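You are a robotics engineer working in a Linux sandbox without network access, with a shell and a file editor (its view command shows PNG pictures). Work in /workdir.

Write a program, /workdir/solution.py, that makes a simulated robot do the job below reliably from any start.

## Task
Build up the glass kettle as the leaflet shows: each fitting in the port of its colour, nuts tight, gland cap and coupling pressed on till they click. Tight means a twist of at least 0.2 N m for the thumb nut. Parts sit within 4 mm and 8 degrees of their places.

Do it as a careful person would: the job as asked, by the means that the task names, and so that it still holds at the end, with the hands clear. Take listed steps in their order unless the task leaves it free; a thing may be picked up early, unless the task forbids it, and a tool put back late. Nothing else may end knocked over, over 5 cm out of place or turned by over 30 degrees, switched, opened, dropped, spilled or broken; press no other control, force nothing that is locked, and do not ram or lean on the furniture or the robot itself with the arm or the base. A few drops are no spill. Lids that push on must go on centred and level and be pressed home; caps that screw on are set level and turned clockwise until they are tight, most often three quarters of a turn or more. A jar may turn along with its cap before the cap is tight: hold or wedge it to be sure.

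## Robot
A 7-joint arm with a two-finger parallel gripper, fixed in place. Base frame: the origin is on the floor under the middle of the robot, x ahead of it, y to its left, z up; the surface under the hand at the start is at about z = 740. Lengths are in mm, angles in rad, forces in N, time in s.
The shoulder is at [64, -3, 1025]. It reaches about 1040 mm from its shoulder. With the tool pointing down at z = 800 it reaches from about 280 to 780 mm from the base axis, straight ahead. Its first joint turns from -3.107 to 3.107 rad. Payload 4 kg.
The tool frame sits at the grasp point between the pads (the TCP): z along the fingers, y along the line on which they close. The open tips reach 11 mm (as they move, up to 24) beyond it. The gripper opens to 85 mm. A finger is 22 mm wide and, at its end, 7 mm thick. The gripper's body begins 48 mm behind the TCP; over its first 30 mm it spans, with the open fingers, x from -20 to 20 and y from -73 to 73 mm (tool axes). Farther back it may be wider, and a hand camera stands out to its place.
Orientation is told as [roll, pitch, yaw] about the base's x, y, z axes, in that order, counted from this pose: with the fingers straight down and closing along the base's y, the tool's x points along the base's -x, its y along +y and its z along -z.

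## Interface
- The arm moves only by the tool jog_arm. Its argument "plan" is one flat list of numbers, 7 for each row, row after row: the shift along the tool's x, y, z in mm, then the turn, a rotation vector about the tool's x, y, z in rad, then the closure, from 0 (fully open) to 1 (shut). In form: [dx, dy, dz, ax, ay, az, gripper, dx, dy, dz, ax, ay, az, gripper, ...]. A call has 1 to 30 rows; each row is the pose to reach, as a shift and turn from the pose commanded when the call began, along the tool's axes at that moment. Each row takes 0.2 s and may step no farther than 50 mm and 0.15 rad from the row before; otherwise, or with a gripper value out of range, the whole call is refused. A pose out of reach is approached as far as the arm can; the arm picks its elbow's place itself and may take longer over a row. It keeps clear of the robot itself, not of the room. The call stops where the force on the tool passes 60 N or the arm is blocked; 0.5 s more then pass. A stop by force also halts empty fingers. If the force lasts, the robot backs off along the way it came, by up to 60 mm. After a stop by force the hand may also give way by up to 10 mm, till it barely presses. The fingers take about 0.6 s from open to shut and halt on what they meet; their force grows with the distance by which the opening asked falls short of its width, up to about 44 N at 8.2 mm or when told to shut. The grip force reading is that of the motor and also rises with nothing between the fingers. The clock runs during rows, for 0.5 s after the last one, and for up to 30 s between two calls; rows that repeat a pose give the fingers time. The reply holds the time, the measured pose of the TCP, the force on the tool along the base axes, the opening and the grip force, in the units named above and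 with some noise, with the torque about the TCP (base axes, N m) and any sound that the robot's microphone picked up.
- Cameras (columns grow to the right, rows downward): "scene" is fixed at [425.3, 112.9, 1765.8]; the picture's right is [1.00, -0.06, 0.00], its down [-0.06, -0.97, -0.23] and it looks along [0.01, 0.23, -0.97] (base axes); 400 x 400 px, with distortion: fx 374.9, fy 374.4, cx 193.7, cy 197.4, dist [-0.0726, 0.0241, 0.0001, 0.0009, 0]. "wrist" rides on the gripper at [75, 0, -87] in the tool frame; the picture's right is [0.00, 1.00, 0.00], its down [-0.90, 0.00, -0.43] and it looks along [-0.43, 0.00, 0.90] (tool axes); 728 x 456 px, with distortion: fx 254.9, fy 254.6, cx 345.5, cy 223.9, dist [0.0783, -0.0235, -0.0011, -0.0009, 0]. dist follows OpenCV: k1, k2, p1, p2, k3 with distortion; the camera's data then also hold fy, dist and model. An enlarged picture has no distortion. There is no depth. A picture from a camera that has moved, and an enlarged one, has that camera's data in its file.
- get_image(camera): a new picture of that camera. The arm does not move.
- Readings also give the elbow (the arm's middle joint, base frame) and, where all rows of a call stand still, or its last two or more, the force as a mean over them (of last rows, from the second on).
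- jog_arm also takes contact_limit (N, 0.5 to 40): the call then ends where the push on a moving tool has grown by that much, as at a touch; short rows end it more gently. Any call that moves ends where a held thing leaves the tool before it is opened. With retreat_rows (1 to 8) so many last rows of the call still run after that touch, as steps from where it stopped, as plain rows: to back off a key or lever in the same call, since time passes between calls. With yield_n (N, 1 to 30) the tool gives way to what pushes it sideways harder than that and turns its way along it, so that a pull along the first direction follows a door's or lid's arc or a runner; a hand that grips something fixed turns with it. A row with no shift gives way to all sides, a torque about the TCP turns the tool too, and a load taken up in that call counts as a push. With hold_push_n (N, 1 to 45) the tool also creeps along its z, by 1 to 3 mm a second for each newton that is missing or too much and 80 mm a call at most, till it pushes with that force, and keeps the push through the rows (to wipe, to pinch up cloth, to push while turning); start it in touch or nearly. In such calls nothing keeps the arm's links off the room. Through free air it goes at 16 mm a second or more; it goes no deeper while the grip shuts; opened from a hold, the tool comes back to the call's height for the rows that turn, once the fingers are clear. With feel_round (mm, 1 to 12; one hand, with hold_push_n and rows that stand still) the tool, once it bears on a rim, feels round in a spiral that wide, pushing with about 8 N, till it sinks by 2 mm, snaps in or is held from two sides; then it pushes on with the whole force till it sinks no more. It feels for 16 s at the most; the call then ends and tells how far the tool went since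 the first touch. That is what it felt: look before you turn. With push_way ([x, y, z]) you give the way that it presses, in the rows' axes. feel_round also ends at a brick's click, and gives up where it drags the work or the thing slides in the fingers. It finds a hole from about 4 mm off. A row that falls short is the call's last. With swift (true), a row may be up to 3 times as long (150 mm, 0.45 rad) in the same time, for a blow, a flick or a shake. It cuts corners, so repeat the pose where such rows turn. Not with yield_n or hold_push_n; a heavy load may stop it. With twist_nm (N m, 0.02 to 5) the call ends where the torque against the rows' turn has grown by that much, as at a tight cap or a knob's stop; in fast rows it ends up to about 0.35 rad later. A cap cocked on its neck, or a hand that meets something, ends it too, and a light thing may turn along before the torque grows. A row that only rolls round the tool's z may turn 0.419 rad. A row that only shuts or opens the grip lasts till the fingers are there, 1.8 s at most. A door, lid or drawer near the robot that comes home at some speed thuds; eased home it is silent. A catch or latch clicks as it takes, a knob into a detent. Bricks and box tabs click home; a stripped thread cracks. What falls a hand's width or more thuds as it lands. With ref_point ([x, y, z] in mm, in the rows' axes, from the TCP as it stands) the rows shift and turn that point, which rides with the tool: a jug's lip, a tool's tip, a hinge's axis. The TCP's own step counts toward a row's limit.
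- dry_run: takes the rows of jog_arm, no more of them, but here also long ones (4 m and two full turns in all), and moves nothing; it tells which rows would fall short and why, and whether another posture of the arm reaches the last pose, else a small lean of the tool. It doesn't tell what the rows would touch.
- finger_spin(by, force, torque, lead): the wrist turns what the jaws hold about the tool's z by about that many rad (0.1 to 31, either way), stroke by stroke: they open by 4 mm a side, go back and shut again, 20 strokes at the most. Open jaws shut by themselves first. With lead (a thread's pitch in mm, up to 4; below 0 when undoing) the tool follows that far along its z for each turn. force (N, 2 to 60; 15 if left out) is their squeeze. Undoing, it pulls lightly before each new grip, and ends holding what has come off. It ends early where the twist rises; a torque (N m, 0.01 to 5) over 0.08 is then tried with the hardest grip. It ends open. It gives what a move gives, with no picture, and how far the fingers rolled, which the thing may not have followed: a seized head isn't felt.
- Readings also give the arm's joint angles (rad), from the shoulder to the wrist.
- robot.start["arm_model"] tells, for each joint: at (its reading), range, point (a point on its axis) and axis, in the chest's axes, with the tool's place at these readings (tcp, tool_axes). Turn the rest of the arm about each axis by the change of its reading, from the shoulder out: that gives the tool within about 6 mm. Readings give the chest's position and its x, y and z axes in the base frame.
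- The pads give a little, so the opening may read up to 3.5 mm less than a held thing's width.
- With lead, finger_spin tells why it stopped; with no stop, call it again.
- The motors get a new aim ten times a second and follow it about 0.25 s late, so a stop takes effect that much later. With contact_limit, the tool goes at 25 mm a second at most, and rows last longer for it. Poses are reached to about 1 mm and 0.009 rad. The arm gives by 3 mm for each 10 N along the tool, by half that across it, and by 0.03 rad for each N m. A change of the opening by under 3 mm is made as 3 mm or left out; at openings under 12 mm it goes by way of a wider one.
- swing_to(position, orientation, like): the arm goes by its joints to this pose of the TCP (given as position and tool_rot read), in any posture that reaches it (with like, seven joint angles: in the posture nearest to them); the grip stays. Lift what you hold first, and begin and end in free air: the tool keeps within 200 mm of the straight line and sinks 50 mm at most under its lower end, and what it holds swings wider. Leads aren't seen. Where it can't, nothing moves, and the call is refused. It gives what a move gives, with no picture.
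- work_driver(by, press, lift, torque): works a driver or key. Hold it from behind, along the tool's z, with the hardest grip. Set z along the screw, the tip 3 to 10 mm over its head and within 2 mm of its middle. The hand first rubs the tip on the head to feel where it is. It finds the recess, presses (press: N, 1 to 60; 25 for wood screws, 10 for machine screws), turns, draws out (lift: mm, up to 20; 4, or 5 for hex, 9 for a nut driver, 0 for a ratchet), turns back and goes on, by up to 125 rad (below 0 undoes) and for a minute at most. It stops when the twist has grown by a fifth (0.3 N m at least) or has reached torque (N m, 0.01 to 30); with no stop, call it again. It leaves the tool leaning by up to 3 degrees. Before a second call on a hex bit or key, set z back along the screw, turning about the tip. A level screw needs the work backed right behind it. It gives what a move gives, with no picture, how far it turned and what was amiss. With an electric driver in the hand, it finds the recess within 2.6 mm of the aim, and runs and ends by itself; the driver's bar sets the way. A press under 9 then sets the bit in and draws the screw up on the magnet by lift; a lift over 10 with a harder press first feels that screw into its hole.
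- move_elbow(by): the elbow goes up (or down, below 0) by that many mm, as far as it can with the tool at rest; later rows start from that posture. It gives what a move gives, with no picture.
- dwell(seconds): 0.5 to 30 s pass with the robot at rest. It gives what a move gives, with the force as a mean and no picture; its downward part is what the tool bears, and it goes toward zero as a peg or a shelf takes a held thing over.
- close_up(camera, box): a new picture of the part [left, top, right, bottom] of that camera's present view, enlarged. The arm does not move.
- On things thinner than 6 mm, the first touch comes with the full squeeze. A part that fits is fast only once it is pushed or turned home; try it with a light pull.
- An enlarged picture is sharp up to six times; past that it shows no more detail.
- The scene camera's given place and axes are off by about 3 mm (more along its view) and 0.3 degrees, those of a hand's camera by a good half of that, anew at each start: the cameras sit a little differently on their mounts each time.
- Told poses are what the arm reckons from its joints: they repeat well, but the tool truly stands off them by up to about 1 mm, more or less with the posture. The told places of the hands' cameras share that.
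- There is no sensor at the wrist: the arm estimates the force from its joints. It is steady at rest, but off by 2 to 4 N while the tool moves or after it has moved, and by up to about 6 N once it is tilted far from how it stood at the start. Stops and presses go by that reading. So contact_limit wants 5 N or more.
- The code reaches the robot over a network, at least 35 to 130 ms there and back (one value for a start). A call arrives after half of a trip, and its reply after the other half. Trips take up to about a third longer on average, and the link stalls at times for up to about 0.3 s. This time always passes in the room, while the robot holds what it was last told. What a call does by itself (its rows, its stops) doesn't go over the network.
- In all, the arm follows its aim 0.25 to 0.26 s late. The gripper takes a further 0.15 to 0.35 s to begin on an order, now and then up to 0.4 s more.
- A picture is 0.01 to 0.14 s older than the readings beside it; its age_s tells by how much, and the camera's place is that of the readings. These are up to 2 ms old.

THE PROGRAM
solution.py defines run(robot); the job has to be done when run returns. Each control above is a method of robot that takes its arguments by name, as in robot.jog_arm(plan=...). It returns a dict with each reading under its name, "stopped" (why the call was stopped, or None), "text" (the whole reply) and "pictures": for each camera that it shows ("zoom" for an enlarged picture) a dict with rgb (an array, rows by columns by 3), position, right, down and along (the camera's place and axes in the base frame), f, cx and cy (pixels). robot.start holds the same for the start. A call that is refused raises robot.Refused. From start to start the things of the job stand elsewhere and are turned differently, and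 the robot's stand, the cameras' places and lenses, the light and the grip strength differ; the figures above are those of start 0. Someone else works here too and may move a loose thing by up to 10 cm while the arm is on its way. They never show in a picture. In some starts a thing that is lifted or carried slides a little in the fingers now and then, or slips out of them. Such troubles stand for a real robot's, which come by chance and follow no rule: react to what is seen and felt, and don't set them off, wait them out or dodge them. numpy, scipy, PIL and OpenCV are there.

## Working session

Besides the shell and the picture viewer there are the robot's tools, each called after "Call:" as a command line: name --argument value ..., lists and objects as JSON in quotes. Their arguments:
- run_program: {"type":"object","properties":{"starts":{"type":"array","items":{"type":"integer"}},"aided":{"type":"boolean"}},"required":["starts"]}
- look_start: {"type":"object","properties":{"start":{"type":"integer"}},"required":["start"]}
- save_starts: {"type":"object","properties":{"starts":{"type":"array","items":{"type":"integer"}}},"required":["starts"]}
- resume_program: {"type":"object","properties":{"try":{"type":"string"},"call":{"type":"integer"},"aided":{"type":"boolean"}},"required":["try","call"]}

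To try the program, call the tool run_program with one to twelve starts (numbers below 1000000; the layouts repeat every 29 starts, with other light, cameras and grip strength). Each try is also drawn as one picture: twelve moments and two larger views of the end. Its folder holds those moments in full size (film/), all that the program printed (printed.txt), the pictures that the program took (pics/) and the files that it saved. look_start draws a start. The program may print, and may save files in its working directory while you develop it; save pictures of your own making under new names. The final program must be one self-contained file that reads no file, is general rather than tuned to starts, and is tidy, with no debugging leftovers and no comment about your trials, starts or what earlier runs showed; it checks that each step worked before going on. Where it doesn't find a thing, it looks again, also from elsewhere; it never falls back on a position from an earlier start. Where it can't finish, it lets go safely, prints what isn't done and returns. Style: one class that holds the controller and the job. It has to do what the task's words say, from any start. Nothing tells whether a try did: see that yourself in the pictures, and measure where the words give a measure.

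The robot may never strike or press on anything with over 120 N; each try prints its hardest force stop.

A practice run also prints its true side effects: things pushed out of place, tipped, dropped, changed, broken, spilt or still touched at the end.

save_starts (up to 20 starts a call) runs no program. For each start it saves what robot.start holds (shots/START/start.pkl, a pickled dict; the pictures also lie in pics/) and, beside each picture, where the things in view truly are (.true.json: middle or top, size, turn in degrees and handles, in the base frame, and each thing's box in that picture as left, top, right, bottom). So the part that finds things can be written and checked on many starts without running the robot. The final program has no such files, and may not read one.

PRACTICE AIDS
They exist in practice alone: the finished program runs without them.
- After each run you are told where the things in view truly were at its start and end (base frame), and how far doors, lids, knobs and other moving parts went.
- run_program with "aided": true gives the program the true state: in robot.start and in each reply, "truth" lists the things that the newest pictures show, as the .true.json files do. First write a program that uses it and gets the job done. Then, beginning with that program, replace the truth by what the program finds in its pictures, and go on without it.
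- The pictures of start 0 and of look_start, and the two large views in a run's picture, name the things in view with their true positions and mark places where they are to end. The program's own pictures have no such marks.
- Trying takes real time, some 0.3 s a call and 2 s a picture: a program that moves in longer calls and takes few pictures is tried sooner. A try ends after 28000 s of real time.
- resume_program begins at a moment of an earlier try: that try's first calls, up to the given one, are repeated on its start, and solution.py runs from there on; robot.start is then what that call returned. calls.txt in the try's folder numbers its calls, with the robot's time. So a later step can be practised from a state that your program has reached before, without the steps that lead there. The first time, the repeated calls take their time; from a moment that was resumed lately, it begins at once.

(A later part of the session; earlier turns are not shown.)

```bash
cd /workdir && sed -n 1,230p dev/h_*.py
```

```text
    # ------------------------------------------------------------ planning a grip

    def seat_of(self, name):
        """The pose in which a part is fitted."""
        host, place = JOB[name][:2]
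        return placed(self.fitted[host], place), self.fitted["kettle"][1]

    def hindrance(self, tool, width, points):
        """The drawback of coming down to a pose with the open hand, for want of room, and the opening to have.

        The points are those of other parts; the scenery, which is known less well, counts as shrunk by the leeway.
        """
        shut = hand_boxes(width)
        if height_of(tool, shut) < 1.5 or height_of(tool, shut[8:]) < 8:
            return np.inf, OPEN
        whole = [(cloud - tool[0]) @ tool[1] for cloud in (points, self.scenery)]
        near = [cloud[np.abs(cloud - [0, 0, -10]).max(1) < 125] for cloud in whole]

        def gap(boxes, clouds, height=0.0):
            boxes = boxes + height * tool[1][2]
            return min(gap_between(boxes, clouds[0]), gap_between(boxes, clouds[1]) + self.leeway)

        shut_gap = gap(shut[:8], near)
        body = gap(shut[8:], whole) if shut_gap > 1 else 0.0
        for opening, drawback in ((width + 22, 0.0), (width + 14, 0.1), (width + 8, 0.4)) if body > 4 else ():
            boxes = hand_boxes(opening)
            open_gap = gap(boxes[:8], near)
            if open_gap > (0.5 if drawback > 0.1 else 2.5) and all(gap(boxes, whole, up) > 0.5 for up in (20, 45)):
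                return drawback + 0.3 / min(open_gap, shut_gap) + 3 / body + 0.1 * self.leeway * (open_gap < 8), opening
        return np.inf, OPEN

    def plan(self, name, goals, way=0, drop=0, ignoring=None):
        """The best grip that takes a loose part to one of the goals from so far above it, or None.

        The hand may let go of the part up to drop above the goal.
        """
        shape, pose, points = shape_of(name), self.loose[name], self.surfaces(name, ignoring)
        lying = abs(pose[1][2, 2]) < 0.95
        angles = azimuth(pose[1][2]) * lying + np.arange(0, 2 * np.pi, np.pi / (36 if lying or self.leeway else 12))
        rolls = [(roll, rolled(pose, roll)) for roll in angles]
        choices = []
        for grip in grips_of(shape):
            if compose(goals[0], grip["tool"])[1][2, 2] < 0.05 and not (way and grip["blind"]):
                boxes, tools = hand_boxes(grip["width"]), [(roll, compose(at, grip["tool"])) for roll, at in rolls]
                choices += [(grip, roll, tool) for roll, tool in tools if tool[1][2, 2] < -0.3 and height_of(tool, boxes) > 1.5]
        if not choices:
            return None
        costs = self.awkwardness([tool for _, _, tool in choices], 60)
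        costs += [grip["drawback"] + abs(tool[1][2, 1]) + 0.3 * (1 + tool[1][2, 2]) for grip, _, tool in choices]
        for position, axes in self.tried:
            costs += [np.linalg.norm(tool[0] - position) < 10 and np.abs(tool[1] - axes).max() < 0.3 for _, _, tool in choices]
        best, endings = {"cost": np.inf}, {}
        for k in np.argsort(costs):
            grip, roll, tool = choices[k]
            if costs[k] + 0.25 >= best["cost"]:
                break
            key = (id(grip), roll * (name == "plate"))
            if key in endings and costs[k] + endings[key][0] >= best["cost"]:
                continue
            hindrance, opening = self.hindrance(tool, grip["width"], points)
            if costs[k] + hindrance >= best["cost"]:
                continue
            if key not in endings:
                endings[key] = self.ending(grip, [rolled(goal, key[1]) for goal in goals], way, drop, points)
            cost = costs[k] + hindrance + endings[key][0]
            if cost < best["cost"]:
                best = {"cost": cost, "on": compose(rolled((np.zeros(3), np.eye(3)), roll), grip["tool"]),
                        "width": grip["width"], "opening": opening, **endings[key][1]}
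        return best if "on" in best else None

    def awkwardness(self, tools, height):
        """How awkward each tool pose and the one so far above it are for the arm."""
        return self.postures(tools + [above(tool, height) for tool in tools])[1].reshape(2, -1).mean(0)

    def ending(self, grip, goals, way, drop, points):
        """The drawback and the details of the best way to bring a part in this grip to one of the goals."""
        tools = [compose(goal, grip["tool"]) for goal in goals]
        costs = self.awkwardness(tools, way + 70) + self.random.uniform(0, 0.2 * self.setbacks, len(tools))
        best = (np.inf, {})
        for short in np.arange(0, drop + 1, 4):
            for k in np.argsort(costs):
                if costs[k] + 0.04 * short + 0.1 >= best[0]:
                    break
                hindrance, opening = self.hindrance(above(tools[k], short), grip["width"], points)
                if costs[k] + 0.04 * short + hindrance < best[0]:
                    best = (costs[k] + 0.04 * short + hindrance,
                            {"goal": goals[k], "end": tools[k], "short": short, "release": opening})
        return best

    def plan_fitting(self, name, ignoring=None):
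        way, safe, rest = JOB[name][2:]
        seat = above(self.seat_of(name), rest * (name not in SNAPPING))
        seats = [rolled(seat, angle) for angle in np.arange(1 if name == "plate" else 24) * np.pi / 12]
        return self.plan(name, seats, way, min(safe - 3, 12) * (name in SLIM), ignoring)

    def plan_laying(self, name):
        """A plan that lays a loose part on a free spot within easy reach, or None."""
        shape, points = shape_of(name), np.vstack([self.obstacles(name), self.loose[name][0]])
        spots = self.bare_spots[np.linalg.norm(self.bare_spots - self.fitted["kettle"][0], axis=1) < 330]
        room = cKDTree(points[:, :2]).query(spots[:, :2])[0]
        merit = np.minimum(room, 110) - 0.4 * np.maximum(np.abs(np.linalg.norm((spots - self.base)[:, :2], axis=1) - 500) - 80, 0)
        for lying in (True,) if shape in SLIM else (False, True)[:1 + (shape not in ("ring", "plate"))]:
            for spot in spots[np.argsort(-merit)[:20:5]]:
                goals = [resting_pose(shape, spot, direction, lying) for direction in np.arange(16) * np.pi / 8]
                goals = [goal for goal in goals if gap_between(box_of(shape), placed(inverse(goal), points)) > 12]
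                plan = goals and self.plan(name, goals)
                if plan:
                    return plan

    def lying_on(self, name):
        """The loose parts that lie on this one or stand within it."""
        own = placed(self.loose[name], surface_of(shape_of(name)))
        if name == "ring":
            own = np.vstack([own, (own + self.loose[name][0]) / 2, self.loose[name][0]])
        tree, others = cKDTree(own[:, :2]), []
        for other, pose in self.loose.items():
            points = placed(pose, surface_of(shape_of(other)))
            distance, nearest = tree.query(points[:, :2])
            close = distance < 3
            if other != name and close.sum() > 3 and np.mean(points[close, 2] - own[nearest[close], 2]) > 3:
                others.append(other)
        return others

    # ------------------------------------------------------------ taking and laying down

    def take(self, name, plan):
        """Measures a loose part closely and picks it up; returns False if it turns out to need another grip."""
        shape, expected = shape_of(name), compose(self.loose[name], plan["on"])
        self.opening = plan["opening"]
        outline = placed(self.loose[name], surface_of(shape))
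        self.measure_loose(name, self.views_round(above(expected, 65), outline, 20, shape in SLIM))
        pose = self.loose[name]
        tool = compose(pose, plan["on"])
        tool = above(tool, max(1.6 - height_of(tool, hand_boxes(plan["width"])), 0))
        hindrance, opening = self.hindrance(tool, plan["width"], self.surfaces(name))
        if not np.isfinite(hindrance):
            if np.linalg.norm(tool[0] - expected[0]) > 2.5 or np.linalg.norm(turn_of(tool[1] @ expected[1].T)) > 0.06:
                return False
            opening = plan["opening"]
        self.opening = opening
        self.tried.append(tool)
        self.move(above(tool, 40))
        self.lower(above(tool, 8), tool)
        if self.tool[0][2] > tool[0][2] + 3:
            self.miss(name)
            raise LookupError(f"the fingers can't get round the {name}")
        self.set_opening(plan["width"] - 9)
        if not -4 < self.width - plan["width"] < 2.5:
            self.miss(name)
            raise LookupError(f"the fingers missed the {name}")
        origin, axes = compose(inverse(self.tool), self.loose.pop(name))
        origin[1] = inverse(plan["on"])[0][1]
        self.held = {"name": name, "pose": (origin, frame(axes[:, 2] * [1, 0, 1], axes[:, 0])), "width": self.width,
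                     "from": pose, "opening": opening}
        if shape == "stirrer" and in_kettle(self.fitted["kettle"], pose):  # its blades have to pass the ring
            self.held["from"] = self.seat_of(name)
            self.follow([above(self.tool, 8), self.tool_for(above(self.seat_of(name), 35), self.tool)], step=10)
        self.rise(40, step=10)
        return True

    def lower(self, *tools):
        """Takes the hand down through these poses until it bears on something, giving way to pushes from the side."""
        aside = np.zeros(3)
        for position, axes in tools:
            while self.tool[0][2] > position[2] + 1:
                before, force = self.tool[0][2], self.force
                step = 5 if before > position[2] + 14 else 2.5
                if not self.move((position + aside, axes), step=step, contact_limit=7.0)["stopped"]:
                    break
                push, gained = (self.force - force) * [1, 1, 0], before - self.tool[0][2]
                if np.linalg.norm(push) > 5:
                    aside += GIVE * push
                    self.move((self.tool[0] + GIVE * push, self.tool[1]))
                if gained < 2:
                    return

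    def push_down(self, force, **options):
        """Pushes straight down with a force, from where the hand is."""
        rows = np.zeros((1 if options else 5, 6))
        return self.jog(rows, hold_push_n=force, push_way=(-self.tool[1][2]).tolist(), **options)

    def snap(self):
        """Pushes down harder and harder until something has clicked."""
        for force in (15.0, 25.0, 35.0, 45.0):
            if not self.clicked:
                self.push_down(force)
        if not self.clicked:
            self.jog([(*(-2.4 * self.tool[1][2]), 0, 0, 0)] * 3, contact_limit=20.0)

    def tool_for(self, goal, near, keyed=False):
        """The tool's pose that puts the held part at a goal; unless that is keyed, turned about like the one near."""
        axes = goal[1] if keyed else frame(goal[1][:, 2], (near[1] @ self.held["pose"][1])[:, 0])
        return compose((goal[0], axes), inverse(self.held["pose"]))

    def let_go(self, opening):
        """Opens the fingers and draws them back."""
        self.held = None
        self.set_opening(opening)
        self.move((placed(self.tool, -35 * UP), self.tool[1]), step=10)

    def lay_down(self, goal, near, opening):
        """Lays the held part down at a pose on the bench."""
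        tool = self.tool_for(goal, near)
        self.travel(above(tool, 45))
        self.lower(above(tool, 8), above(tool, -2))
        self.loose[self.held["name"]] = compose(self.tool, self.held["pose"])
        self.let_go(opening)

    def lay_aside(self, name):
        """Moves a loose part to a free spot, unless that was done twice already; returns whether there was a way to."""
        plan = self.moved.count(name) < 2 and self.plan_laying(name)
        if plan and self.take(name, plan):
            self.lay_down(plan["goal"], plan["end"], plan["release"])
            self.moved.append(name)
        return bool(plan)

    def make_way_for(self, name):
        """Helps a part that no grip takes to its seat: moves it or a neighbour, or trusts the scenery less."""
        if self.leeway >= 6:
            middle = middle_of(shape_of(name), self.loose[name])
            neighbours = [other for other, pose in self.loose.items()
                          if other != name and np.linalg.norm(middle_of(shape_of(other), pose) - middle) < 130]
            if self.lay_aside(name) or any(self.plan_fitting(name, ignoring=other) and self.lay_aside(other)
                                           for other in neighbours):
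                return
        self.leeway += 3
        if self.leeway > 18:
            self.leeway = 0.0
            self.miss(name)
            raise LookupError(f"there is no way to take the {name}")
```

```bash
cd /workdir && sed -n 231,460p dev/h_*.py; cat dev/z_run.py
```

```text
    # ------------------------------------------------------------ fitting

    def measure_seat(self, name, views):
        """The seat of a part as the views show it, or None."""
        shape, (host, place), seat = shape_of(name), JOB[name][:2], self.seat_of(name)
        if shape == "nut":
            seat, support = self.measure("stud", seat, views, 2.0, 0.05, within="kettle")
        elif shape == "coupling":
            seat, support = self.measure_shaft(views, 2.5)
        else:
            pose, support = self.measure(host, self.fitted[host], views, 3.0, 0.1, roll=0.01)
            seat = (placed(pose, place), pose[1] if shape == "plate" else seat[1])
            if support > 0.25 and host in ("kettle", "plate"):
                self.shift_kettle(host, pose)
        if shape == "gland" and support > 0.25:
            self.measure_shaft(views, 4.0)
        return standing(seat) if support > 0.25 else None

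    def line_up(self, name, plan):
        """Measures the held part and its seat and brings the one over the other; returns the seat."""
        (host, _, way), keyed = JOB[name][:3], name == "plate"
        border, steep = 100 if host == "kettle" and name not in NUTS else 60, plan["end"][1][2, 2] < -0.65
        seat, views = self.seat_of(name), []
        if steep and self.step_aside(above(self.tool_for(seat, plan["end"], keyed), way + 28)):
            views.append(self.picture(seat[0] + way * UP, border))
            self.measure_held()
            self.travel(above(self.tool_for(seat, plan["end"], keyed), way + 28))
            seat = self.measure_seat(name, views + [self.picture(seat[0] + way * UP, border)])
            if seat:
                return seat
        seat = self.measure_seat(name, self.look_down_on(self.seat_of(name)[0] + way * UP, border, True))
        if not seat:
            self.follow_kettle()
            seat = self.measure_seat(name, self.look_down_on(self.seat_of(name)[0] + way * UP, border, True))
        if not seat:
            raise LookupError(f"the {host} isn't where it was")
        self.travel(above(self.tool_for(seat, plan["end"], keyed), way + 28))
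        self.measure_held()
        return seat

    def insert(self, name, plan):
        """Lowers the held part into its seat, feeling for the way in if it catches; returns whether it is in."""
        way, safe, rest = JOB[name][2:]
        seat = self.line_up(name, plan)
        shaft_top = placed(self.fitted["stirrer"], 180 * UP) if name in ("plate", "gland") else seat[0]
        tool, end = self.tool_for(seat, plan["end"], name == "plate"), rest + plan["short"]
        entry = (tool[0] + (shaft_top - seat[0]) * [1, 1, 0], tool[1])
        path = [above(entry, way + 3), above(entry, way - 6), above(tool, max(way - 16, end)), above(tool, end + 6),
                above(tool, end if plan["short"] else end - 5)]
        self.move(above(entry, way + 12))
        self.clicked = False
        for hop in (0.0, 4.0, -8.0):
            if hop and name == "stirrer":  # feeling round would lever it out of the fingers
                aside = (self.tool[0] + hop * unit(np.cross(self.tool[1][:, 1], UP)), self.tool[1])
                self.follow([above(self.tool, 4), above(aside, 4)])
            elif hop:
                self.push_down(16.0, feel_round=4.0)
            if hop:
                path = [(position + (self.tool[0] - position) * [1, 1, 0], axes) for position, axes in path]
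            if self.tool[0][2] > tool[0][2] + end + 3:
                self.lower(*path)
            if self.tool[0][2] < tool[0][2] + safe:
                for force in (16.0, 28.0)[:1 + (name in PLUGS)]:
                    if self.tool[0][2] > tool[0][2] + end + 2 and name not in NUTS:
                        self.push_down(force)
                return True
        self.rise(way + 20 - self.tool[0][2] + tool[0][2], step=8)
        return False

    def press(self, name, force):
        """Presses a fitted part home with the finger tips."""
        top = placed(self.fitted[name], length_of(name) * UP)
        self.opening = 13.0 if name in ("gland", "cap", "funnel", "condenser") else 0.0
        points, yaw = self.obstacles(name, "stirrer"), azimuth(top - self.base) + np.pi
        tools = [(top + finger_reach(self.opening) * UP, tool_down(yaw + angle)) for angle in np.linspace(-1.6, 1.6, 13)]
        costs = self.awkwardness(tools, 50) + [3 / max(self.room_at(above(tool, -5), points), 0.1) for tool in tools]
        tool = tools[np.argmin(costs + 0.05 * np.abs(np.arange(13) - 6))]
        self.travel(above(tool, 40))
        self.lower(above(tool, 26), above(tool, 5), above(tool, -8))
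        if name in SNAPPING:
            self.snap()
        else:
            self.push_down(force)
        self.rise(55, step=10)

    def check(self, name, height=0.0):
        """Measures a part that should stand so high over its seat; returns by how much more it stands, or None."""
        shape, seat = shape_of(name), self.seat_of(name)
        expected = above(seat, height)
        outline = placed(expected, surface_of(shape))
        views = self.look_down_on(outline[outline[:, 2] > self.fitted["kettle"][0][2] + 95], 20)
        if shape == "stirrer":
            self.fitted[name] = seat
            top, support = self.measure_shaft(views, 11.0, 0.5)
            return top[0][2] - seat[0][2] - SHAFT_FOOT if support > 0.35 else None
        tilt = 0.03 if shape in ("ring", "plate", "funnel", "condenser") else 0.0005
        pose, support = self.measure(name, expected, views, 2.0, 6.0, tilt)
        if support < 0.35 or np.linalg.norm((pose[0] - seat[0])[:2]) > 3.5 or tilt_of(pose) > 0.06:
            return None
        proud = pose[0][2] - expected[0][2]
        self.fitted[name] = pose if shape == "nut" or proud > 2.2 else above(pose, -proud)
        if shape == "plate":
            self.fitted["stirrer"] = self.seat_of("stirrer")
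            self.measure_shaft(views, 5.0)
        return proud

    def fit_part(self, name):
        """Makes one attempt to get a part into its seat, or clears the way for one; returns whether the part sits."""
        if name not in self.loose:
            self.look_for(name)
        if any(self.lay_aside(other) for other in self.lying_on(name)):
            return False
        plan = self.plan_fitting(name)
        if not plan:
            self.make_way_for(name)
            return False
        if not self.take(name, plan):
            return False
        if not (self.insert(name, plan) or self.insert(name, plan)):
            raise LookupError(f"the {name} doesn't go in")
        if name in SNAPPING:
            self.snap()
        self.fitted[name] = compose(self.tool, self.held["pose"])
        self.let_go(plan["release"])
        if name in SNAPPING and not self.clicked:
            self.press(name, 45.0)
        proud = self.check(name, JOB[name][4] * (name in NUTS))
        for force in () if name in ("ring", "stirrer", "plate") + NUTS else (22.0, 42.0):
            if proud is not None and proud > 2.2:
                self.press(name, force)
                proud = self.check(name)
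        if proud is None or abs(proud) > 3:
            self.strayed = True
            raise LookupError(f"the {name} doesn't sit in its place")
        return True

    def screw(self, name, most, twist):
        """Turns a nut clockwise by at most an angle; returns whether it resisted a fresh stroke with this twist (N m)."""
        foot, lowest = self.fitted[name][0], self.seat_of(name)[0][2]
        self.opening = 36.0
        tool = (foot + 29.5 * UP, tool_down(azimuth(foot - self.base) + np.pi))
        self.travel(above(tool, 30))
        self.lower(tool)
        tight = False
        while most > 0.3 and not tight:
            self.roll(self.joints[6] - 2.0)
            self.move((foot + 29.5 * UP, frame(-UP, self.tool[1][:, 0])))
            self.set_opening(15)
            if abs(self.width - 25.5) > 3:
                raise RuntimeError(f"the {name} isn't on its stud")
            angle, before = min(max(most, 2.0), 4.0), self.tool[1]
            lead = min(THREAD_PITCH / (2 * np.pi), max(foot[2] - lowest, 0) / angle)
            if self.roll(angle, lead * angle, twist_nm=twist)["stopped"]:
                angle = wrap(turn_of(before.T @ self.tool[1])[2] - 2) + 2
                tight = angle < 1.5
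            foot, most = foot - lead * angle * UP, most - angle
            self.set_opening(36)
        self.fitted[name] = (foot, self.fitted[name][1])
        self.rise(35, step=15)
        return tight

    def tighten_nuts(self):
        """Runs all nuts down onto the plate, then tightens them in turn, twice round."""
        for name in NUTS:
            left = self.fitted[name][0][2] - self.seat_of(name)[0][2]
            self.screw(name, (left - 0.6) / THREAD_PITCH * 2 * np.pi, 0.5)
        for most in (16.0, 4.0):
            for name in NUTS:
                if not (self.screw(name, most, 0.3) or self.screw(name, 12.0, 0.22)):
                    raise RuntimeError(f"the {name} doesn't come tight")
        for name in NUTS:
            proud = self.check(name)
            if proud is None or proud > 2.5:
                raise RuntimeError(f"the {name} isn't down on the plate")

    # ------------------------------------------------------------ the job

    def recover(self):
        """After a setback: puts back what the hand holds, and draws it clear."""
        if self.held:
            self.lay_down(self.held["from"], compose(self.held["from"], inverse(self.held["pose"])), self.held["opening"])
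        else:
            self.set_opening(max(self.width + 8, 40))
            self.rise(40, contact_limit=15.0)
        if self.strayed:
            self.strayed = False
            self.follow_kettle()

    def complete(self, name):
        """Fits a part, trying again after setbacks."""
        self.setbacks, self.leeway, self.moved, self.tried, troubled = 0, 0.0, [], [], False
        for _ in range(40):
            if self.setbacks > 7:
                break
            try:
                if troubled:
                    self.recover()
                troubled = False
                if self.fit_part(name):
                    return
            except LookupError as setback:
                print(f"Trying again: {setback}.")
                self.setbacks, troubled = self.setbacks + 1, True
                if name in self.fitted:
                    self.loose[name] = self.fitted.pop(name)
        raise RuntimeError(f"the {name} can't be fitted")

    def build(self):
        try:
            self.find_kettle()
            self.survey()
            if any(name in SLIM for name in self.unseen()):
                self.setbacks += 1
                self.survey()
            for name in JOB:
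                self.complete(name)
                if name == NUTS[-1]:
                    self.tighten_nuts()
            print("The kettle is built up.")
        except (RuntimeError, LookupError, self.robot.Refused) as trouble:
            print(f"Stopped: {trouble}. Not fitted: {', '.join(name for name in JOB if name not in self.fitted)}.")
            with contextlib.suppress(LookupError, self.robot.Refused):
                self.recover()
        self.rise(60, contact_limit=15.0)


def run(robot):
    KettleBuilder(robot).build()
```

```bash
cd /workdir && cat dev/mock.py dev/devhooks.py dev/x5.py dev/x8.py; cat dev/xlib.py | head -80; ls runs | tr '\n' ' '
```

```text
# logic smoke test: fake kinematic robot + perfect vision, from a survey state.  usage: mock.py START [...]
exec(open('/workdir/dev/t23.py').read().split("if __name__")[0])
import traceback,warnings; warnings.simplefilter('ignore')
def where(): return '>'.join(f.name for f in traceback.extract_stack()[2:-2] if f.name not in ('tr','t','follow','jog','move','complete'))
class Fake:
    class Refused(Exception): pass
    def __init__(s,k): s.k=k; s.tool=k.tool; s.q=k.joints; s.w=85.; s.t=0; s.n=0; s.least=99; s.worst=None
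    def reply(s,stopped=None,**kw):
        s.n+=1
        return dict({'position':s.tool[0],'tool_rot':Rotation.from_matrix(s.tool[1]@TOOL_DOWN).as_euler('xyz'),'joint angles':s.q,'width':s.w,'contact_force':[0,0,0],'ft_torque':[0,0,0],'stopped':stopped},**kw)
    def jog_arm(s,plan,**o):
        rows=np.reshape(plan,(-1,7)); assert 1<=len(rows)<=30; ref=s.tool; last=np.zeros(6); s.t+=.2*len(rows)+.6
        for r in rows:
            assert np.linalg.norm(r[:3]-last[:3])<=50.01 and np.linalg.norm(turn_of(turn(r[3:6])@turn(last[3:]).T))<=(.42 if abs(r[3:5]).max()<1e-9 else .151),(r,last); last=r[:6]
            t=compose(ref,(r[:3],turn(r[3:6]))); q,m=s.k.solve(t[0][None],t[1][None],s.q[None])
            if m[0]<-.5: print('   unreachable',t[0],s.q.round(2),where(),list(s.k.fitted)[-1]); return s.reply('fell short')
            if ((q[0]<s.k.limits[:,0])|(q[0]>s.k.limits[:,1])).any(): print('   limit',q[0].round(2),where(),list(s.k.fitted)[-1])
            s.tool,s.q=t,q[0]
            if s.k.travelling:
                room=s.k.room_at(t,s.k.surfaces())
                if room<s.least: s.least,s.worst=room,(s.k.held and s.k.held['name'],t[0].round())
        s.w=85*(1-rows[-1,6])
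        if s.k.gripping: s.w=max(s.w,s.k.gripping)
        if s.k.held: s.w=s.k.held['width']
        return s.reply('twist' if 'twist_nm' in o and o['twist_nm']<.4 and False else None,heard='snap' if 'hold_push_n' in o else None)
    def swing_to(s,position,orientation,like):
        s.tool=(np.array(position),Rotation.from_euler('xyz',orientation).as_matrix()@TOOL_DOWN); s.q=np.array(like); s.t+=3; return s.reply()
def mock(k):
    k.robot=Fake(k); k.gripping=0; k.travelling=False
    k.picture=lambda *a,**kw: dict(k.camera_at(k.tool))
    k.measure=lambda name,pose,*a,**kw:(pose,.8)
    k.judge=lambda name,pose,views:(1.,pose)
    k.measure_held=lambda:None
    k.find_kettle=k.survey=lambda:None
    take,travel=k.take,k.travel
    def t(name,plan):
        k.gripping=plan['width']; r=take(name,plan); k.gripping=0; return r
    def tr(tool):
        k.travelling=True; r=travel(tool); k.travelling=False; return r
    k.take,k.travel=t,tr
    k.tighten_nuts=lambda:k.fitted.update({n:k.seat_of(n) for n in NUTS})
    return k
if __name__=='__main__':
  KettleBuilder(type('R',(),{'start':load('/workdir/shots/0/start.pkl')})).obstacles()
  for s in sys.argv[1:]:
    k=mock(state(f'*_start{s}/state_*survey.pkl')); t0=time.process_time(); k.build()
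    print(s,'calls',k.robot.n,'time %.0f'%k.robot.t,'least room %.1f'%k.robot.least,k.robot.worst,'cpu %.0f'%(time.process_time()-t0),flush=True)
import pickle, time
_LOG = open("log.txt", "w")
np.set_printoptions(suppress=True, linewidth=250, precision=2)
_T0 = time.time()
def log(*a):
    _LOG.write(" ".join(map(str, a)) + "\n"); _LOG.flush()
class _Spy:
    def __init__(s, r):
        s.r, s.start, s.Refused, s.n, s.clock, s.truth = r, r.start, r.Refused, 0, 0, None
    def __getattr__(s, name):
        def call(**kw):
            s.n += 1
            try:
                r = getattr(s.r, name)(**kw)
            except s.r.Refused as e:
                log("  #%d" % s.n, name, "REFUSED", e); raise
            s.clock = r.get("clock", s.clock)
            if r.get("truth"): s.truth = r["truth"]
            if name == "close_up":
                log("  #%d pic" % s.n, kw["box"]); return r
            if name == "get_image": return r
            extra = {k: v for k, v in r.items() if k not in ("clock", "position", "tool_rot", "contact_force", "ft_torque", "width", "grasp_force", "joint angles", "elbow", "chest position", "chest axes", "text", "stopped", "pictures", "truth", "joints allow a turn about the tool's z of", "mean force") and not k.startswith("stopped in")}
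            opts = {k: v for k, v in kw.items() if k not in ("plan", "position", "orientation", "like")}
            log("  #%d t%.0f r%.0f" % (s.n, s.clock, time.time() - _T0), name[:5], len(kw.get("plan", [])) // 7, opts or "", "p", r.get("position"), r.get("tool_rot"), "f", r.get("contact_force"), "tz", r.get("ft_torque")[2], "w", r.get("width"), r.get("grasp_force"), "q3 %.1f" % r["joint angles"][2], (r["stopped"] or "").replace("the force on the tool changed by as much as was asked; the commanded pose now lies on the row's line, as far along as the tool got", "TOUCH"), extra or "")
            return r
        return call
def keep(name, view):
    v = {k: view[k] for k in ("gains", "f", "width", "centre", "eye", "axes", "tool") if k in view}
    v["jpg"] = cv2.imencode(".jpg", np.clip(view["rgb"], 0, 255).astype(np.uint8), [cv2.IMWRITE_JPEG_QUALITY, 97, cv2.IMWRITE_JPEG_SAMPLING_FACTOR, cv2.IMWRITE_JPEG_SAMPLING_FACTOR_444])[1]
    pickle.dump(v, open(name + ".pkl", "wb"))
import base64, zlib
def rv(R): return np.degrees(turn_of(R))
def dpose(a, b): return "d %s tilt %.1f" % (b[0] - a[0], np.degrees(angle_between(a[1][:, 2], b[1][:, 2])))
def save(k, tag):
    d = {a: b for a, b in k.__dict__.items() if a not in ("robot", "_last")}; d["lens"] = dict(d["lens"], rgb=np.zeros(d["lens"]["rgb"].shape, np.uint8))
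    d["scenery"] = np.float32(d["scenery"]); pickle.dump((k.robot.n, d), open("state_%03d_%s.pkl" % (k.robot.n, tag.replace(" ", "")), "wb"))
    log("== state", k.robot.n, tag)
def begin(robot):
    robot = _Spy(robot)
    if _STATE is None: return KettleBuilder(robot)
    k = KettleBuilder.__new__(KettleBuilder); robot.n, d = pickle.loads(zlib.decompress(base64.b64decode(_STATE)))
    k.__dict__.update(dict(moved=[], tried=[], leeway=0.0), **d); k.robot = robot
    if "position" in robot.start: k.note(robot.start)
    return k
_print = print
def print(*a):
    import sys, traceback
    log("!!", *a); _print(*a)
    if sys.exc_info()[0] not in (None, LookupError, RuntimeError): log(traceback.format_exc())
def _wrap(name, after):
    f = getattr(KettleBuilder, name, None)
    if f is None: return
    def g(self, *a, **kw):
        t = time.process_time(); held = self.held and dict(self.held); r = f(self, *a, **kw); after(self, r, held, time.process_time() - t, *a, **kw); return r
    setattr(KettleBuilder, name, g)
def _pic(k, v, held, t, *a, **kw):
    keep("v%03d" % k.robot.n, v); v["n"] = k.robot.n; k._last = v
def _fits(shape, pose, views):
    pickle.dump((shape, pose, [v.get("n") for v in views]), open("fit%03d_%s.pkl" % (views[-1].get("n", 0), shape), "wb"))
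_NAMES={'stirrer':'paddle stirrer','ring':'seal ring','plate':'head plate','gland':'stirrer gland','pocket':'thermometer pocket','thermometer':'stem thermometer','funnel':'dropping funnel','stopper':'funnel stopper','condenser':'coil condenser','nozzle':'vacuum nozzle','cap':'gland cap','coupling':'stirrer coupling','nut':'thumb nut'}
def _true(k, shape, pose):
    T = k.robot.truth
    T = T.get("things", T.get("zoom", [])) if isinstance(T, dict) else T
    T = [t for t in T or [] if t.get("name") == _NAMES.get(shape)]
    if not T: return ""
    c = middle_of(shape, pose) + (pose[1] @ [0, 11, 0] if shape == "plate" else 0); t = min(T, key=lambda t: np.linalg.norm(c - t["centre"]))
    return "ERR %s %.0f" % ((c - t["centre"]).round(1), np.degrees(tilt_of(pose)) - t.get("tilt", 0))
def _like(shape, pose, views):
    return likeness(shape, pose[0][None], pose[1][None, :, 2], views)[0]
def _meas(k, r, held, t, name, pose, views, *a, **kw):
    if _QUIET: return
    K = k.fitted["kettle"]
    log("MEASURE", views[-1].get("n"), name, dpose(pose, r[0]), "rel", placed(inverse(K), r[0][0]), "tiltabs %.1f" % np.degrees(tilt_of(r[0])), "support %.2f" % r[1], _true(k, shape_of(name), r[0])); _fits(shape_of(name), r[0], views)
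def _held(k, r, held, t, *a, **kw):
    pose = compose(k.tool, k.held["pose"]); sh = shape_of(held["name"]); g = placed(inverse(held["pose"]), UP * 16)
    sup = fit(sh, pose, [k._last], [1e-3] * 3 + [1e-5] * 3, 0, 0.4, 0.4)[1]
    log("HELD", k._last["n"], held["name"], placed(k.held["pose"], g) - UP * 16, rv(k.held["pose"][1] @ held["pose"][1].T), "support %.2f cpu %.1f" % (sup, t), _true(k, sh, pose), "was", _true(k, sh, compose(k.tool, held["pose"]))); _fits(sh, pose, [k._last])
def _plan(k, r, held, t, name, *a, **kw):
    log("PLAN", name, r and "cost %.2f on %s lean %.0f pickz %.2f open %.0f rel %.0f short %d" % (r["cost"], r["on"][0], np.degrees(np.arccos(np.clip(-r["on"][1][2, 2], -1, 1))), (k.loose[name][1] @ r["on"][1])[2, 2], r["opening"], r["release"], r["short"]), "cpu %.1f" % t, "leeway %d" % k.leeway if k.leeway else "")
def _ident(k, r, held, t, *a, **kw):
    log("IDENT cpu %.0f" % t, {n: (middle_of(shape_of(n), p).round().astype(int).tolist(), int(np.degrees(tilt_of(p)))) for n, p in k.loose.items()})
def _ins(k, r, held, t, name, plan):
    log("INSERT", name, r, compose(k.tool, k.held["pose"])[0] - k.seat_of(name)[0])
_wrap("picture", _pic); _wrap("measure", _meas); _wrap("measure_held", _held); _wrap("plan", _plan); _wrap("identify", _ident); _wrap("insert", _ins)
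def _judge(k, r, held, t, name, pose, views):
    if not _QUIET: log("JUDGE", name, [v["n"] for v in views], middle_of(shape_of(name), r[1]).round(), "tilt %.0f" % np.degrees(tilt_of(r[1])), "merit %.2f" % r[0])
    with open("judged.pkl", "ab") as f: pickle.dump((name, pose, [v["n"] for v in views], r), f)
_wrap("judge", _judge)
_wrap("candidates", lambda k, r, h, t, *a: log("CANDS cpu %.0f" % t, len(r)))
_wrap("snap", lambda k, r, h, t: log("SNAP", k.clicked, k.force))
_wrap("check", lambda k, r, h, t, name, *a: log("CHECK", name, r and round(r, 2)))
_wrap("screw", lambda k, r, h, t, name, *a: log("SCREW", name, a, r))
_wrap("press", lambda k, r, h, t, name, *a: log("PRESS", name, k.clicked))
_wrap("lying_on", lambda k, r, h, t, name: r and log("LYING ON", name, r))
_wrap("complete", lambda k, r, h, t, name: save(k, name))
_wrap("tighten_nuts", lambda k, r, h, t: save(k, "tight"))
_wrap("survey", lambda k, r, h, t: (log("SURVEY cpu %.0f" % t, len(k.scenery), len(k.bare_spots)), save(k, "survey")))
_wrap("find_kettle", lambda k, r, h, t: log("KETTLE", k.fitted["kettle"][0], rv(k.fitted["kettle"][1]), k.mount * [1, 1, 1, 1e3, 1e3, 1e3]))
_QUIET = []
def _quiet(name):
    f = getattr(KettleBuilder, name)
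    def g(self, *a):
        if name == "identify" and "plate" not in self.fitted and not self.loose and len(a[0]) > 5: pickle.dump((self.fitted["kettle"], self.mount, [v["n"] for v in a[0]], self.base), open("tour.pkl", "wb"))
        _QUIET.append(1)
        try: return f(self, *a)
        finally: _QUIET.pop()
    setattr(KettleBuilder, name, g)
_quiet("identify"); _quiet("judge_in"); _quiet("follow_kettle"); _wrap("follow_kettle", lambda k, r, h, t: log("FOLLOW", k.fitted["kettle"][0]))
_TOTAL = []
class _Stop(BaseException): pass
def _limit(k, r, held, t):
    _TOTAL.append(1)
    if k.setbacks >= _MAX or len(_TOTAL) >= 3 * _MAX: raise _Stop()
_MAX = 3
_wrap("recover", _limit)

def run(robot):
    k = begin(robot)
    if _STATE is not None:
        k.find_kettle = k.survey = lambda: k.__dict__.pop("survey" if "find_kettle" not in k.__dict__ else "find_kettle")
        done, complete, tighten = set(k.fitted), k.complete, k.tighten_nuts
        KettleBuilder.complete = lambda s, name: None if name in done else complete(name)
        if "gland" in done or k.fitted.get("nut 3", (UP * 1e4,))[0][2] < k.seat_of("nut 3")[0][2] + 2: KettleBuilder.tighten_nuts = lambda s: None
    try:
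        k.build()
    except _Stop:
        log("!! DEV LIMIT")
    except Exception:
        import traceback; log(traceback.format_exc())
    import resource; log("END clock", k.robot.clock, "cpu", time.process_time(), "mem", resource.getrusage(resource.RUSAGE_SELF).ru_maxrss // 1000)
_complete = KettleBuilder.complete
KettleBuilder.complete = lambda s, name: None if name in NUTS else _complete(s, name)
KettleBuilder.tighten_nuts = lambda s: None

def run(robot):
    k = begin(robot)
    if _STATE is not None:
        k.find_kettle = k.survey = lambda: k.__dict__.pop("survey" if "find_kettle" not in k.__dict__ else "find_kettle")
        done, complete, tighten = set(k.fitted), k.complete, k.tighten_nuts
        KettleBuilder.complete = lambda s, name: None if name in done else complete(name)
        if "gland" in done or k.fitted.get("nut 3", (UP * 1e4,))[0][2] < k.seat_of("nut 3")[0][2] + 2: KettleBuilder.tighten_nuts = lambda s: None
    try:
        k.build()
    except _Stop:
        log("!! DEV LIMIT")
    except Exception:
        import traceback; log(traceback.format_exc())
    import resource; log("END clock", k.robot.clock, "cpu", time.process_time(), "mem", resource.getrusage(resource.RUSAGE_SELF).ru_maxrss // 1000)
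003_start0 004_start0 005_start0 006_start0 007_start0 007_start1 007_start2 008_start0 009_start0 010_start0 010_start13 010_start17 010_start19 010_start2 010_start21 010_start22 010_start27 010_start3 010_start4 010_start8 010_start9 011_start0 012_start0 013_start0 014_start0 015_start0 016_start0 017_start0 018_start0 019_start0 020_start0 021_start0 022_start13 022_start2 022_start8 023_start13 023_start2 023_start8 024_start29 024_start30 024_start31 024_start33 024_start37 024_start42 025_start58 025_start59 025_start60 025_start61 025_start62 025_start63 025_start64 025_start65 025_start66 025_start67 026_start68 026_start69 026_start70 026_start71 026_start72 026_start73 026_start74 026_start75 028_start76 028_start77 028_start78 029_start79 029_start80 029_start81 029_start82 029_start83 029_start84 029_start85 029_start86 030_start100 030_start101 030_start102 030_start103 030_start104 030_start97 030_start98 030_start99 # NOTES (my own working notes)
```

```bash
cd /workdir && (OMP_NUM_THREADS=1 timeout 560 python3 dev/mock.py 68 69 70 71 72 73 74 75 76 77 78 79 80 81 > /tmp/m1.txt 2>&1 &  OMP_NUM_THREADS=1 timeout 560 python3 dev/mock.py 98 97 99 100 101 102 103 104 82 83 84 85 86 > /tmp/m2.txt 2>&1; wait); cat /tmp/m1.txt /tmp/m2.txt | cut -c1-220
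```

```text
The kettle is built up.
68 calls 381 time 579 least room -1.4 ('stirrer', array([638.,  81., 862.])) cpu 32
The kettle is built up.
   unreachable [ 458.492  464.147 1131.973] [ 0.86  0.85  0.    0.36 -0.    1.93  0.  ] rise nozzle
69 calls 379 time 584 least room -6.8 ('stirrer', array([274., 657., 844.])) cpu 30
The kettle is built up.
70 calls 402 time 610 least room -1.0 ('stirrer', array([284., 545., 855.])) cpu 42
The kettle is built up.
71 calls 379 time 577 least room 0.8 ('funnel', array([555., 240., 998.])) cpu 31
The kettle is built up.
   unreachable [ 540.348  338.133 1162.026] [ 0.61  0.78  0.    0.41 -0.    1.95  0.  ] rise nozzle
72 calls 379 time 578 least room -11.4 ('stirrer', array([384., 511., 857.])) cpu 35
The kettle is built up.
   unreachable [ 575.557  303.092 1161.961] [ 0.53  0.85  0.    0.26 -0.    2.03  0.  ] rise nozzle
73 calls 379 time 576 least room -9.3 ('stirrer', array([439., 455., 846.])) cpu 31
The kettle is built up.
74 calls 402 time 612 least room 0.8 ('funnel', array([487., 318., 996.])) cpu 35
The kettle is built up.
75 calls 408 time 621 least room 0.5 ('funnel', array([451., 354., 996.])) cpu 32
The kettle is built up.
76 calls 383 time 580 least room 0.3 ('thermometer', array([ 231., -415., 1009.])) cpu 25
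The kettle is built up.
77 calls 379 time 574 least room 1.7 ('funnel', array([ 541.,  268., 1035.])) cpu 28
The kettle is built up.
78 calls 387 time 586 least room 0.7 ('thermometer', array([ 505., -233., 1013.])) cpu 26
The kettle is built up.
   limit [0.78 0.82 0.   0.21 0.   2.11 0.  ] rise nozzle
79 calls 369 time 555 least room 0.0 ('thermometer', array([ 453.,  347., 1025.])) cpu 25
The kettle is built up.
   limit [ 0.7   0.85  0.    0.15 -0.    2.14  0.  ] rise nozzle
80 calls 400 time 614 least room -1.7 ('funnel', array([634., 164., 848.])) cpu 26
The kettle is built up.
81 calls 410 time 623 least room -6.5 ('stirrer', array([413., 420., 846.])) cpu 25
The kettle is built up.
   unreachable [ 456.369  464.889 1132.011] [ 0.86  0.85  0.    0.37 -0.    1.92  0.  ] rise nozzle
98 calls 387 time 593 least room -3.0 ('stirrer', array([275., 646., 847.])) cpu 33
The kettle is built up.
97 calls 377 time 574 least room 0.9 ('thermometer', array([ 456.,  -85., 1013.])) cpu 33
The kettle is built up.
99 calls 400 time 608 least room -0.4 ('stirrer', array([283., 548., 857.])) cpu 29
The kettle is built up.
100 calls 387 time 584 least room 5.8 ('pocket', array([485., 227., 987.])) cpu 29
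The kettle is built up.
   unreachable [ 539.834  338.005 1162.146] [0.61 0.78 0.   0.42 0.   1.95 0.  ] rise nozzle
101 calls 383 time 582 least room -10.7 ('stirrer', array([385., 513., 847.])) cpu 39
The kettle is built up.
   unreachable [ 575.764  302.904 1161.952] [ 0.53  0.85  0.    0.26 -0.    2.03  0.  ] rise nozzle
102 calls 379 time 575 least room -9.7 ('stirrer', array([433., 461., 856.])) cpu 30
The kettle is built up.
103 calls 383 time 579 least room 0.9 ('funnel', array([ 480.,  315., 1029.])) cpu 34
The kettle is built up.
104 calls 400 time 611 least room 0.2 ('funnel', array([451., 352., 996.])) cpu 29
The kettle is built up.
   unreachable [ 525.362  396.525 1132.081] [0.7  0.85 0.   0.36 0.   1.93 0.  ] rise nozzle
82 calls 377 time 573 least room 1.7 ('funnel', array([ 589.,  353., 1037.])) cpu 21
The kettle is built up.
83 calls 386 time 585 least room 0.7 ('funnel', array([486., 317., 997.])) cpu 26
The kettle is built up.
84 calls 385 time 586 least room 0.6 ('thermometer', array([ 453.,  261., 1010.])) cpu 30
The kettle is built up.
85 calls 427 time 651 least room 0.5 ('thermometer', array([ 418.,  298., 1013.])) cpu 40
The kettle is built up.
86 calls 363 time 556 least room -0.1 ('funnel', array([ 271., -467., 1034.])) cpu 26
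```

```bash
cd /workdir && cat dev/t28.py dev/dbg.py; cat B S C L; ls runs/030_start97 | grep -v '^v\|^fit' | tr '\n' ' '; grep -n '!!\|IDENT' runs/030_start97/log.txt | cut -c1-160
```

```text
exec(open('/workdir/dev/dbg.py').read())
src=''.join(open(f).read() for f in sorted(glob.glob('/workdir/dev/[a-h]_*.py'))); exec(src)
for run,ns in (('028_start76',(180,187,192,199)),('028_start78',(180,187,192,199))):
    st=sorted(glob.glob(f'runs/{run}/state_*ring.pkl'))[0]; k=KettleBuilder.__new__(KettleBuilder); k.__dict__.update(load(st)[1])
    k.loose.pop('stirrer'); k.setbacks=1
    views=[lv(f'runs/{run}/v{n:03d}.pkl') for n in ns]; c=k.fitted['kettle'][0]; t=time.time()
    J=k.judge_in
    def j(*a):
        r=J(*a); print('  judged',round(r[0],2),middle_of('stirrer',r[1]).round(),round(np.degrees(tilt_of(r[1])))); return r
    k.judge_in=j
    k.identify(views,grid_round(c,np.eye(3),190,190,2.5)); p=k.loose.get('stirrer')
    print(run,c.round(),p and (middle_of('stirrer',p).round(),np.degrees(tilt_of(p))),time.time()-t)
    if p:
        print(k.plan_fitting('stirrer'))
        zm([crop(v,'stirrer',p) for v in views],cols=4,out=f'pics/m{run[-2:]}.png') if 0 else None
import sys,glob,pickle,time
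sys.path.insert(0,'/workdir')
exec(''.join(open(f).read() for f in sorted(glob.glob('/workdir/dev/[a-e]_*.py'))))
from zm import zm
from truth import truth,bench
def draw(view,items,pts=True):
    im=u8(view).copy()
    for shape,pose in items:
        e=edges_of(shape,pose,view)
        if e is None: continue
        px=edge_pixels(e,pose,view)[0]; off,m,sc=nearest_edges(e,pose,view,0.7)
        for u,ok in zip(px,(m>0.3)&(np.abs(off)<0.45+.7*sc)):
            cv2.circle(im,tuple((u*16).astype(int)),12,(0,255,255) if ok else (255,0,255),-1,cv2.LINE_AA,4)
    return im
def load(f): return pickle.load(open(f,'rb'))
np.set_printoptions(suppress=True,linewidth=200,precision=3)
def lv(f):
    v=load(f); v['rgb']=cv2.imdecode(v.pop('jpg'),1); v.setdefault('gains',np.ones(3,np.float32)); v['name']=f.split('/')[-1][:-4]; return v
def judged(run):
    J=[]
    with open(run+'/judged.pkl','rb') as f:
        while True:
            try: J.append(pickle.load(f))
            except EOFError: return J
def lvs(pat): return [lv(f) for f in sorted(glob.glob('/workdir/'+pat))]
def u8(v): return np.clip(v['rgb']*v['gains'],0,255).astype(np.uint8)
NAMES={'paddle stirrer':'stirrer','seal ring':'ring','head plate':'plate','stirrer gland':'gland','thermometer pocket':'pocket','stem thermometer':'thermometer','dropping funnel':'funnel','funnel stopper':'stopper','coil condenser':'condenser','vacuum nozzle':'nozzle','gland cap':'cap','stirrer coupling':'coupling','thumb nut':'nut','glass kettle':'kettle'}
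def crop(v,shape,pose,im=None,size=360,pad=12):
    im=draw(v,[(shape,pose)]) if im is None else im
    F=SHAPES[shape]; r=(np.hypot(F[:,0],F[:,1])+F[:,[2,4]].max(1)).max()
    px,d=project(v,placed(pose,[[0,0,0],[0,0,length_of(shape)]])); h=np.abs(px[0]-px[1]).max()/2+(r+pad)*v['f']/d.min(); c=px.mean(0)
    k=size/2/h; return cv2.warpAffine(im,np.array([[k,0,size/2-k*c[0]],[0,k,size/2-k*c[1]]]),(size,size),flags=cv2.INTER_CUBIC)
def survey_data(s,run='010'):
    K=load(f'/workdir/runs/{run}_start{s}/kettle.pkl'); vs=lvs(f'runs/{run}_start{s}/v*_survey.pkl'); ks=lvs(f'runs/{run}_start{s}/v*_kettle.pkl')
    o,yaw,R,z=bench(s); mount=np.zeros(6)
    for v in ks: remount(v,mount)
    pose,sup=fit('kettle',(np.r_[o,740],turn(UP*np.radians(yaw))),ks[:3],[5,5,.02,.003,.003,.03],reach=5,mount=mount)
    for v in vs+ks: remount(v,mount)
    return pose,vs,ks
def tour(s):
    run=glob.glob(f'/workdir/runs/*_start{s}/tour.pkl')[-1][:-9]; K,mount,ns,base=load(run+'/tour.pkl')
    close=[lv(f'{run}/v{n:03d}.pkl') for n in ns]; wide=[lv(f'{run}/v{n+1:03d}.pkl') for n in ns]
    for v,n in zip(close,ns): v['n']=n
    return K,close,wide,base
#!/bin/bash
# B RUN [n lines] [which]: lines before each setback
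grep -v " pic " runs/$1*/log.txt | sed -E "s/np\.(float64|int64)\(([^)]*)\)/\2/g; s/'push_way': \[[^]]*\],? ?//; s/\{'contact_limit': 7.0\}/CL/; s/'hold_push_n'/push/; s/ r[0-9]+ / /; s/jog_a/j/; s/, /,/g; s/\] \[[-0-9.,]*\] f/] f/; s/ tz [-0-9.]+//; s/ q3 [-0-9.]+//; s/stopped in row//; s/ +/ /g; s/ rel \[[^]]*\]//; s/ cpu [0-9.]+//; s/tiltabs/ta/; s/support/sup/" | grep -B${2:-8} -m${3:-9} "!! Try" | cut -c1-${W:-150}
#!/bin/bash
# S RUN [from-regex [to-regex]]: events only
W=${W:-170} ./L $1 | sed -n "/${2:-SURVEY}/,/${3:-ENDX}/p" | grep -E "SNAP|PLAN|MEAS|HELD|INSERT|CHECK|SCREW|PRESS|!!|Trace|END|SURVEY|KETTLE|state|JUDGE|LYING|stopped in.*(force|block|left|short)|heard" | sed -E 's/ +/ /g'
#!/bin/bash
# C RUN FROM TO: compact calls between call numbers
./L $1 2>/dev/null >/dev/null; grep -v " pic " runs/$1*/log.txt | awk -v a=$2 -v b=$3 '/^  #/{n=substr($1,2)+0} n>=a&&n<=b' | sed -E "s/'push_way': \[[^]]*\],? ?//; s/\{'contact_limit': 7.0\}/CL/; s/'hold_push_n'/push/; s/ r[0-9]+ / /; s/jog_a/j/; s/, /,/g; s/\] \[[-0-9.,]*\] f/] f/; s/ tz [-0-9.]+//; s/ q3 [-0-9.]+//; s/stopped in row//; s/ +/ /g" | cut -c1-${W:-170}
#!/bin/bash
# L RUN [grep-args]: condensed log
grep -v " pic " runs/$1*/log.txt | sed -E 's/np\.(float64|int64)\(([^)]*)\)/\2/g; s/array//g; s/ r[0-9]+ / /; s/jog_a/j/; s/, /,/g' | cut -c1-${W:-210}
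calls.txt film film.png judged.pkl log.txt pics printed.txt solution.py state_109_survey.pkl state_276_survey.pkl tour.pkl 111:IDENT cpu 70 {'plate': ([326, 69, 762], 0), 'ring': ([386, -250, 748], 0), 'coupling': ([267, -89, 751], 0), 'stopper': ([321, -331, 781], 0), 'nozzle': ([4
127:!! Trying again: the fingers can't get round the ring.
156:IDENT cpu 1 {'plate': ([326, 69, 762], 0), 'coupling': ([267, -89, 751], 0), 'stopper': ([321, -331, 781], 0), 'nozzle': ([440, -331, 790], 0), 'funnel': ([
176:!! Trying again: the ring slipped out of the fingers.
205:IDENT cpu 4 {'plate': ([326, 69, 762], 0), 'coupling': ([267, -89, 751], 0), 'stopper': ([321, -331, 781], 0), 'nozzle': ([440, -331, 790], 0), 'funnel': ([
292:IDENT cpu 7 {'plate': ([326, 69, 762], 0), 'coupling': ([267, -89, 751], 0), 'stopper': ([321, -331, 781], 0), 'nozzle': ([440, -331, 790], 0), 'funnel': ([
295:!! Trying again: the ring isn't to be found.
298:!! DEV LIMIT
```

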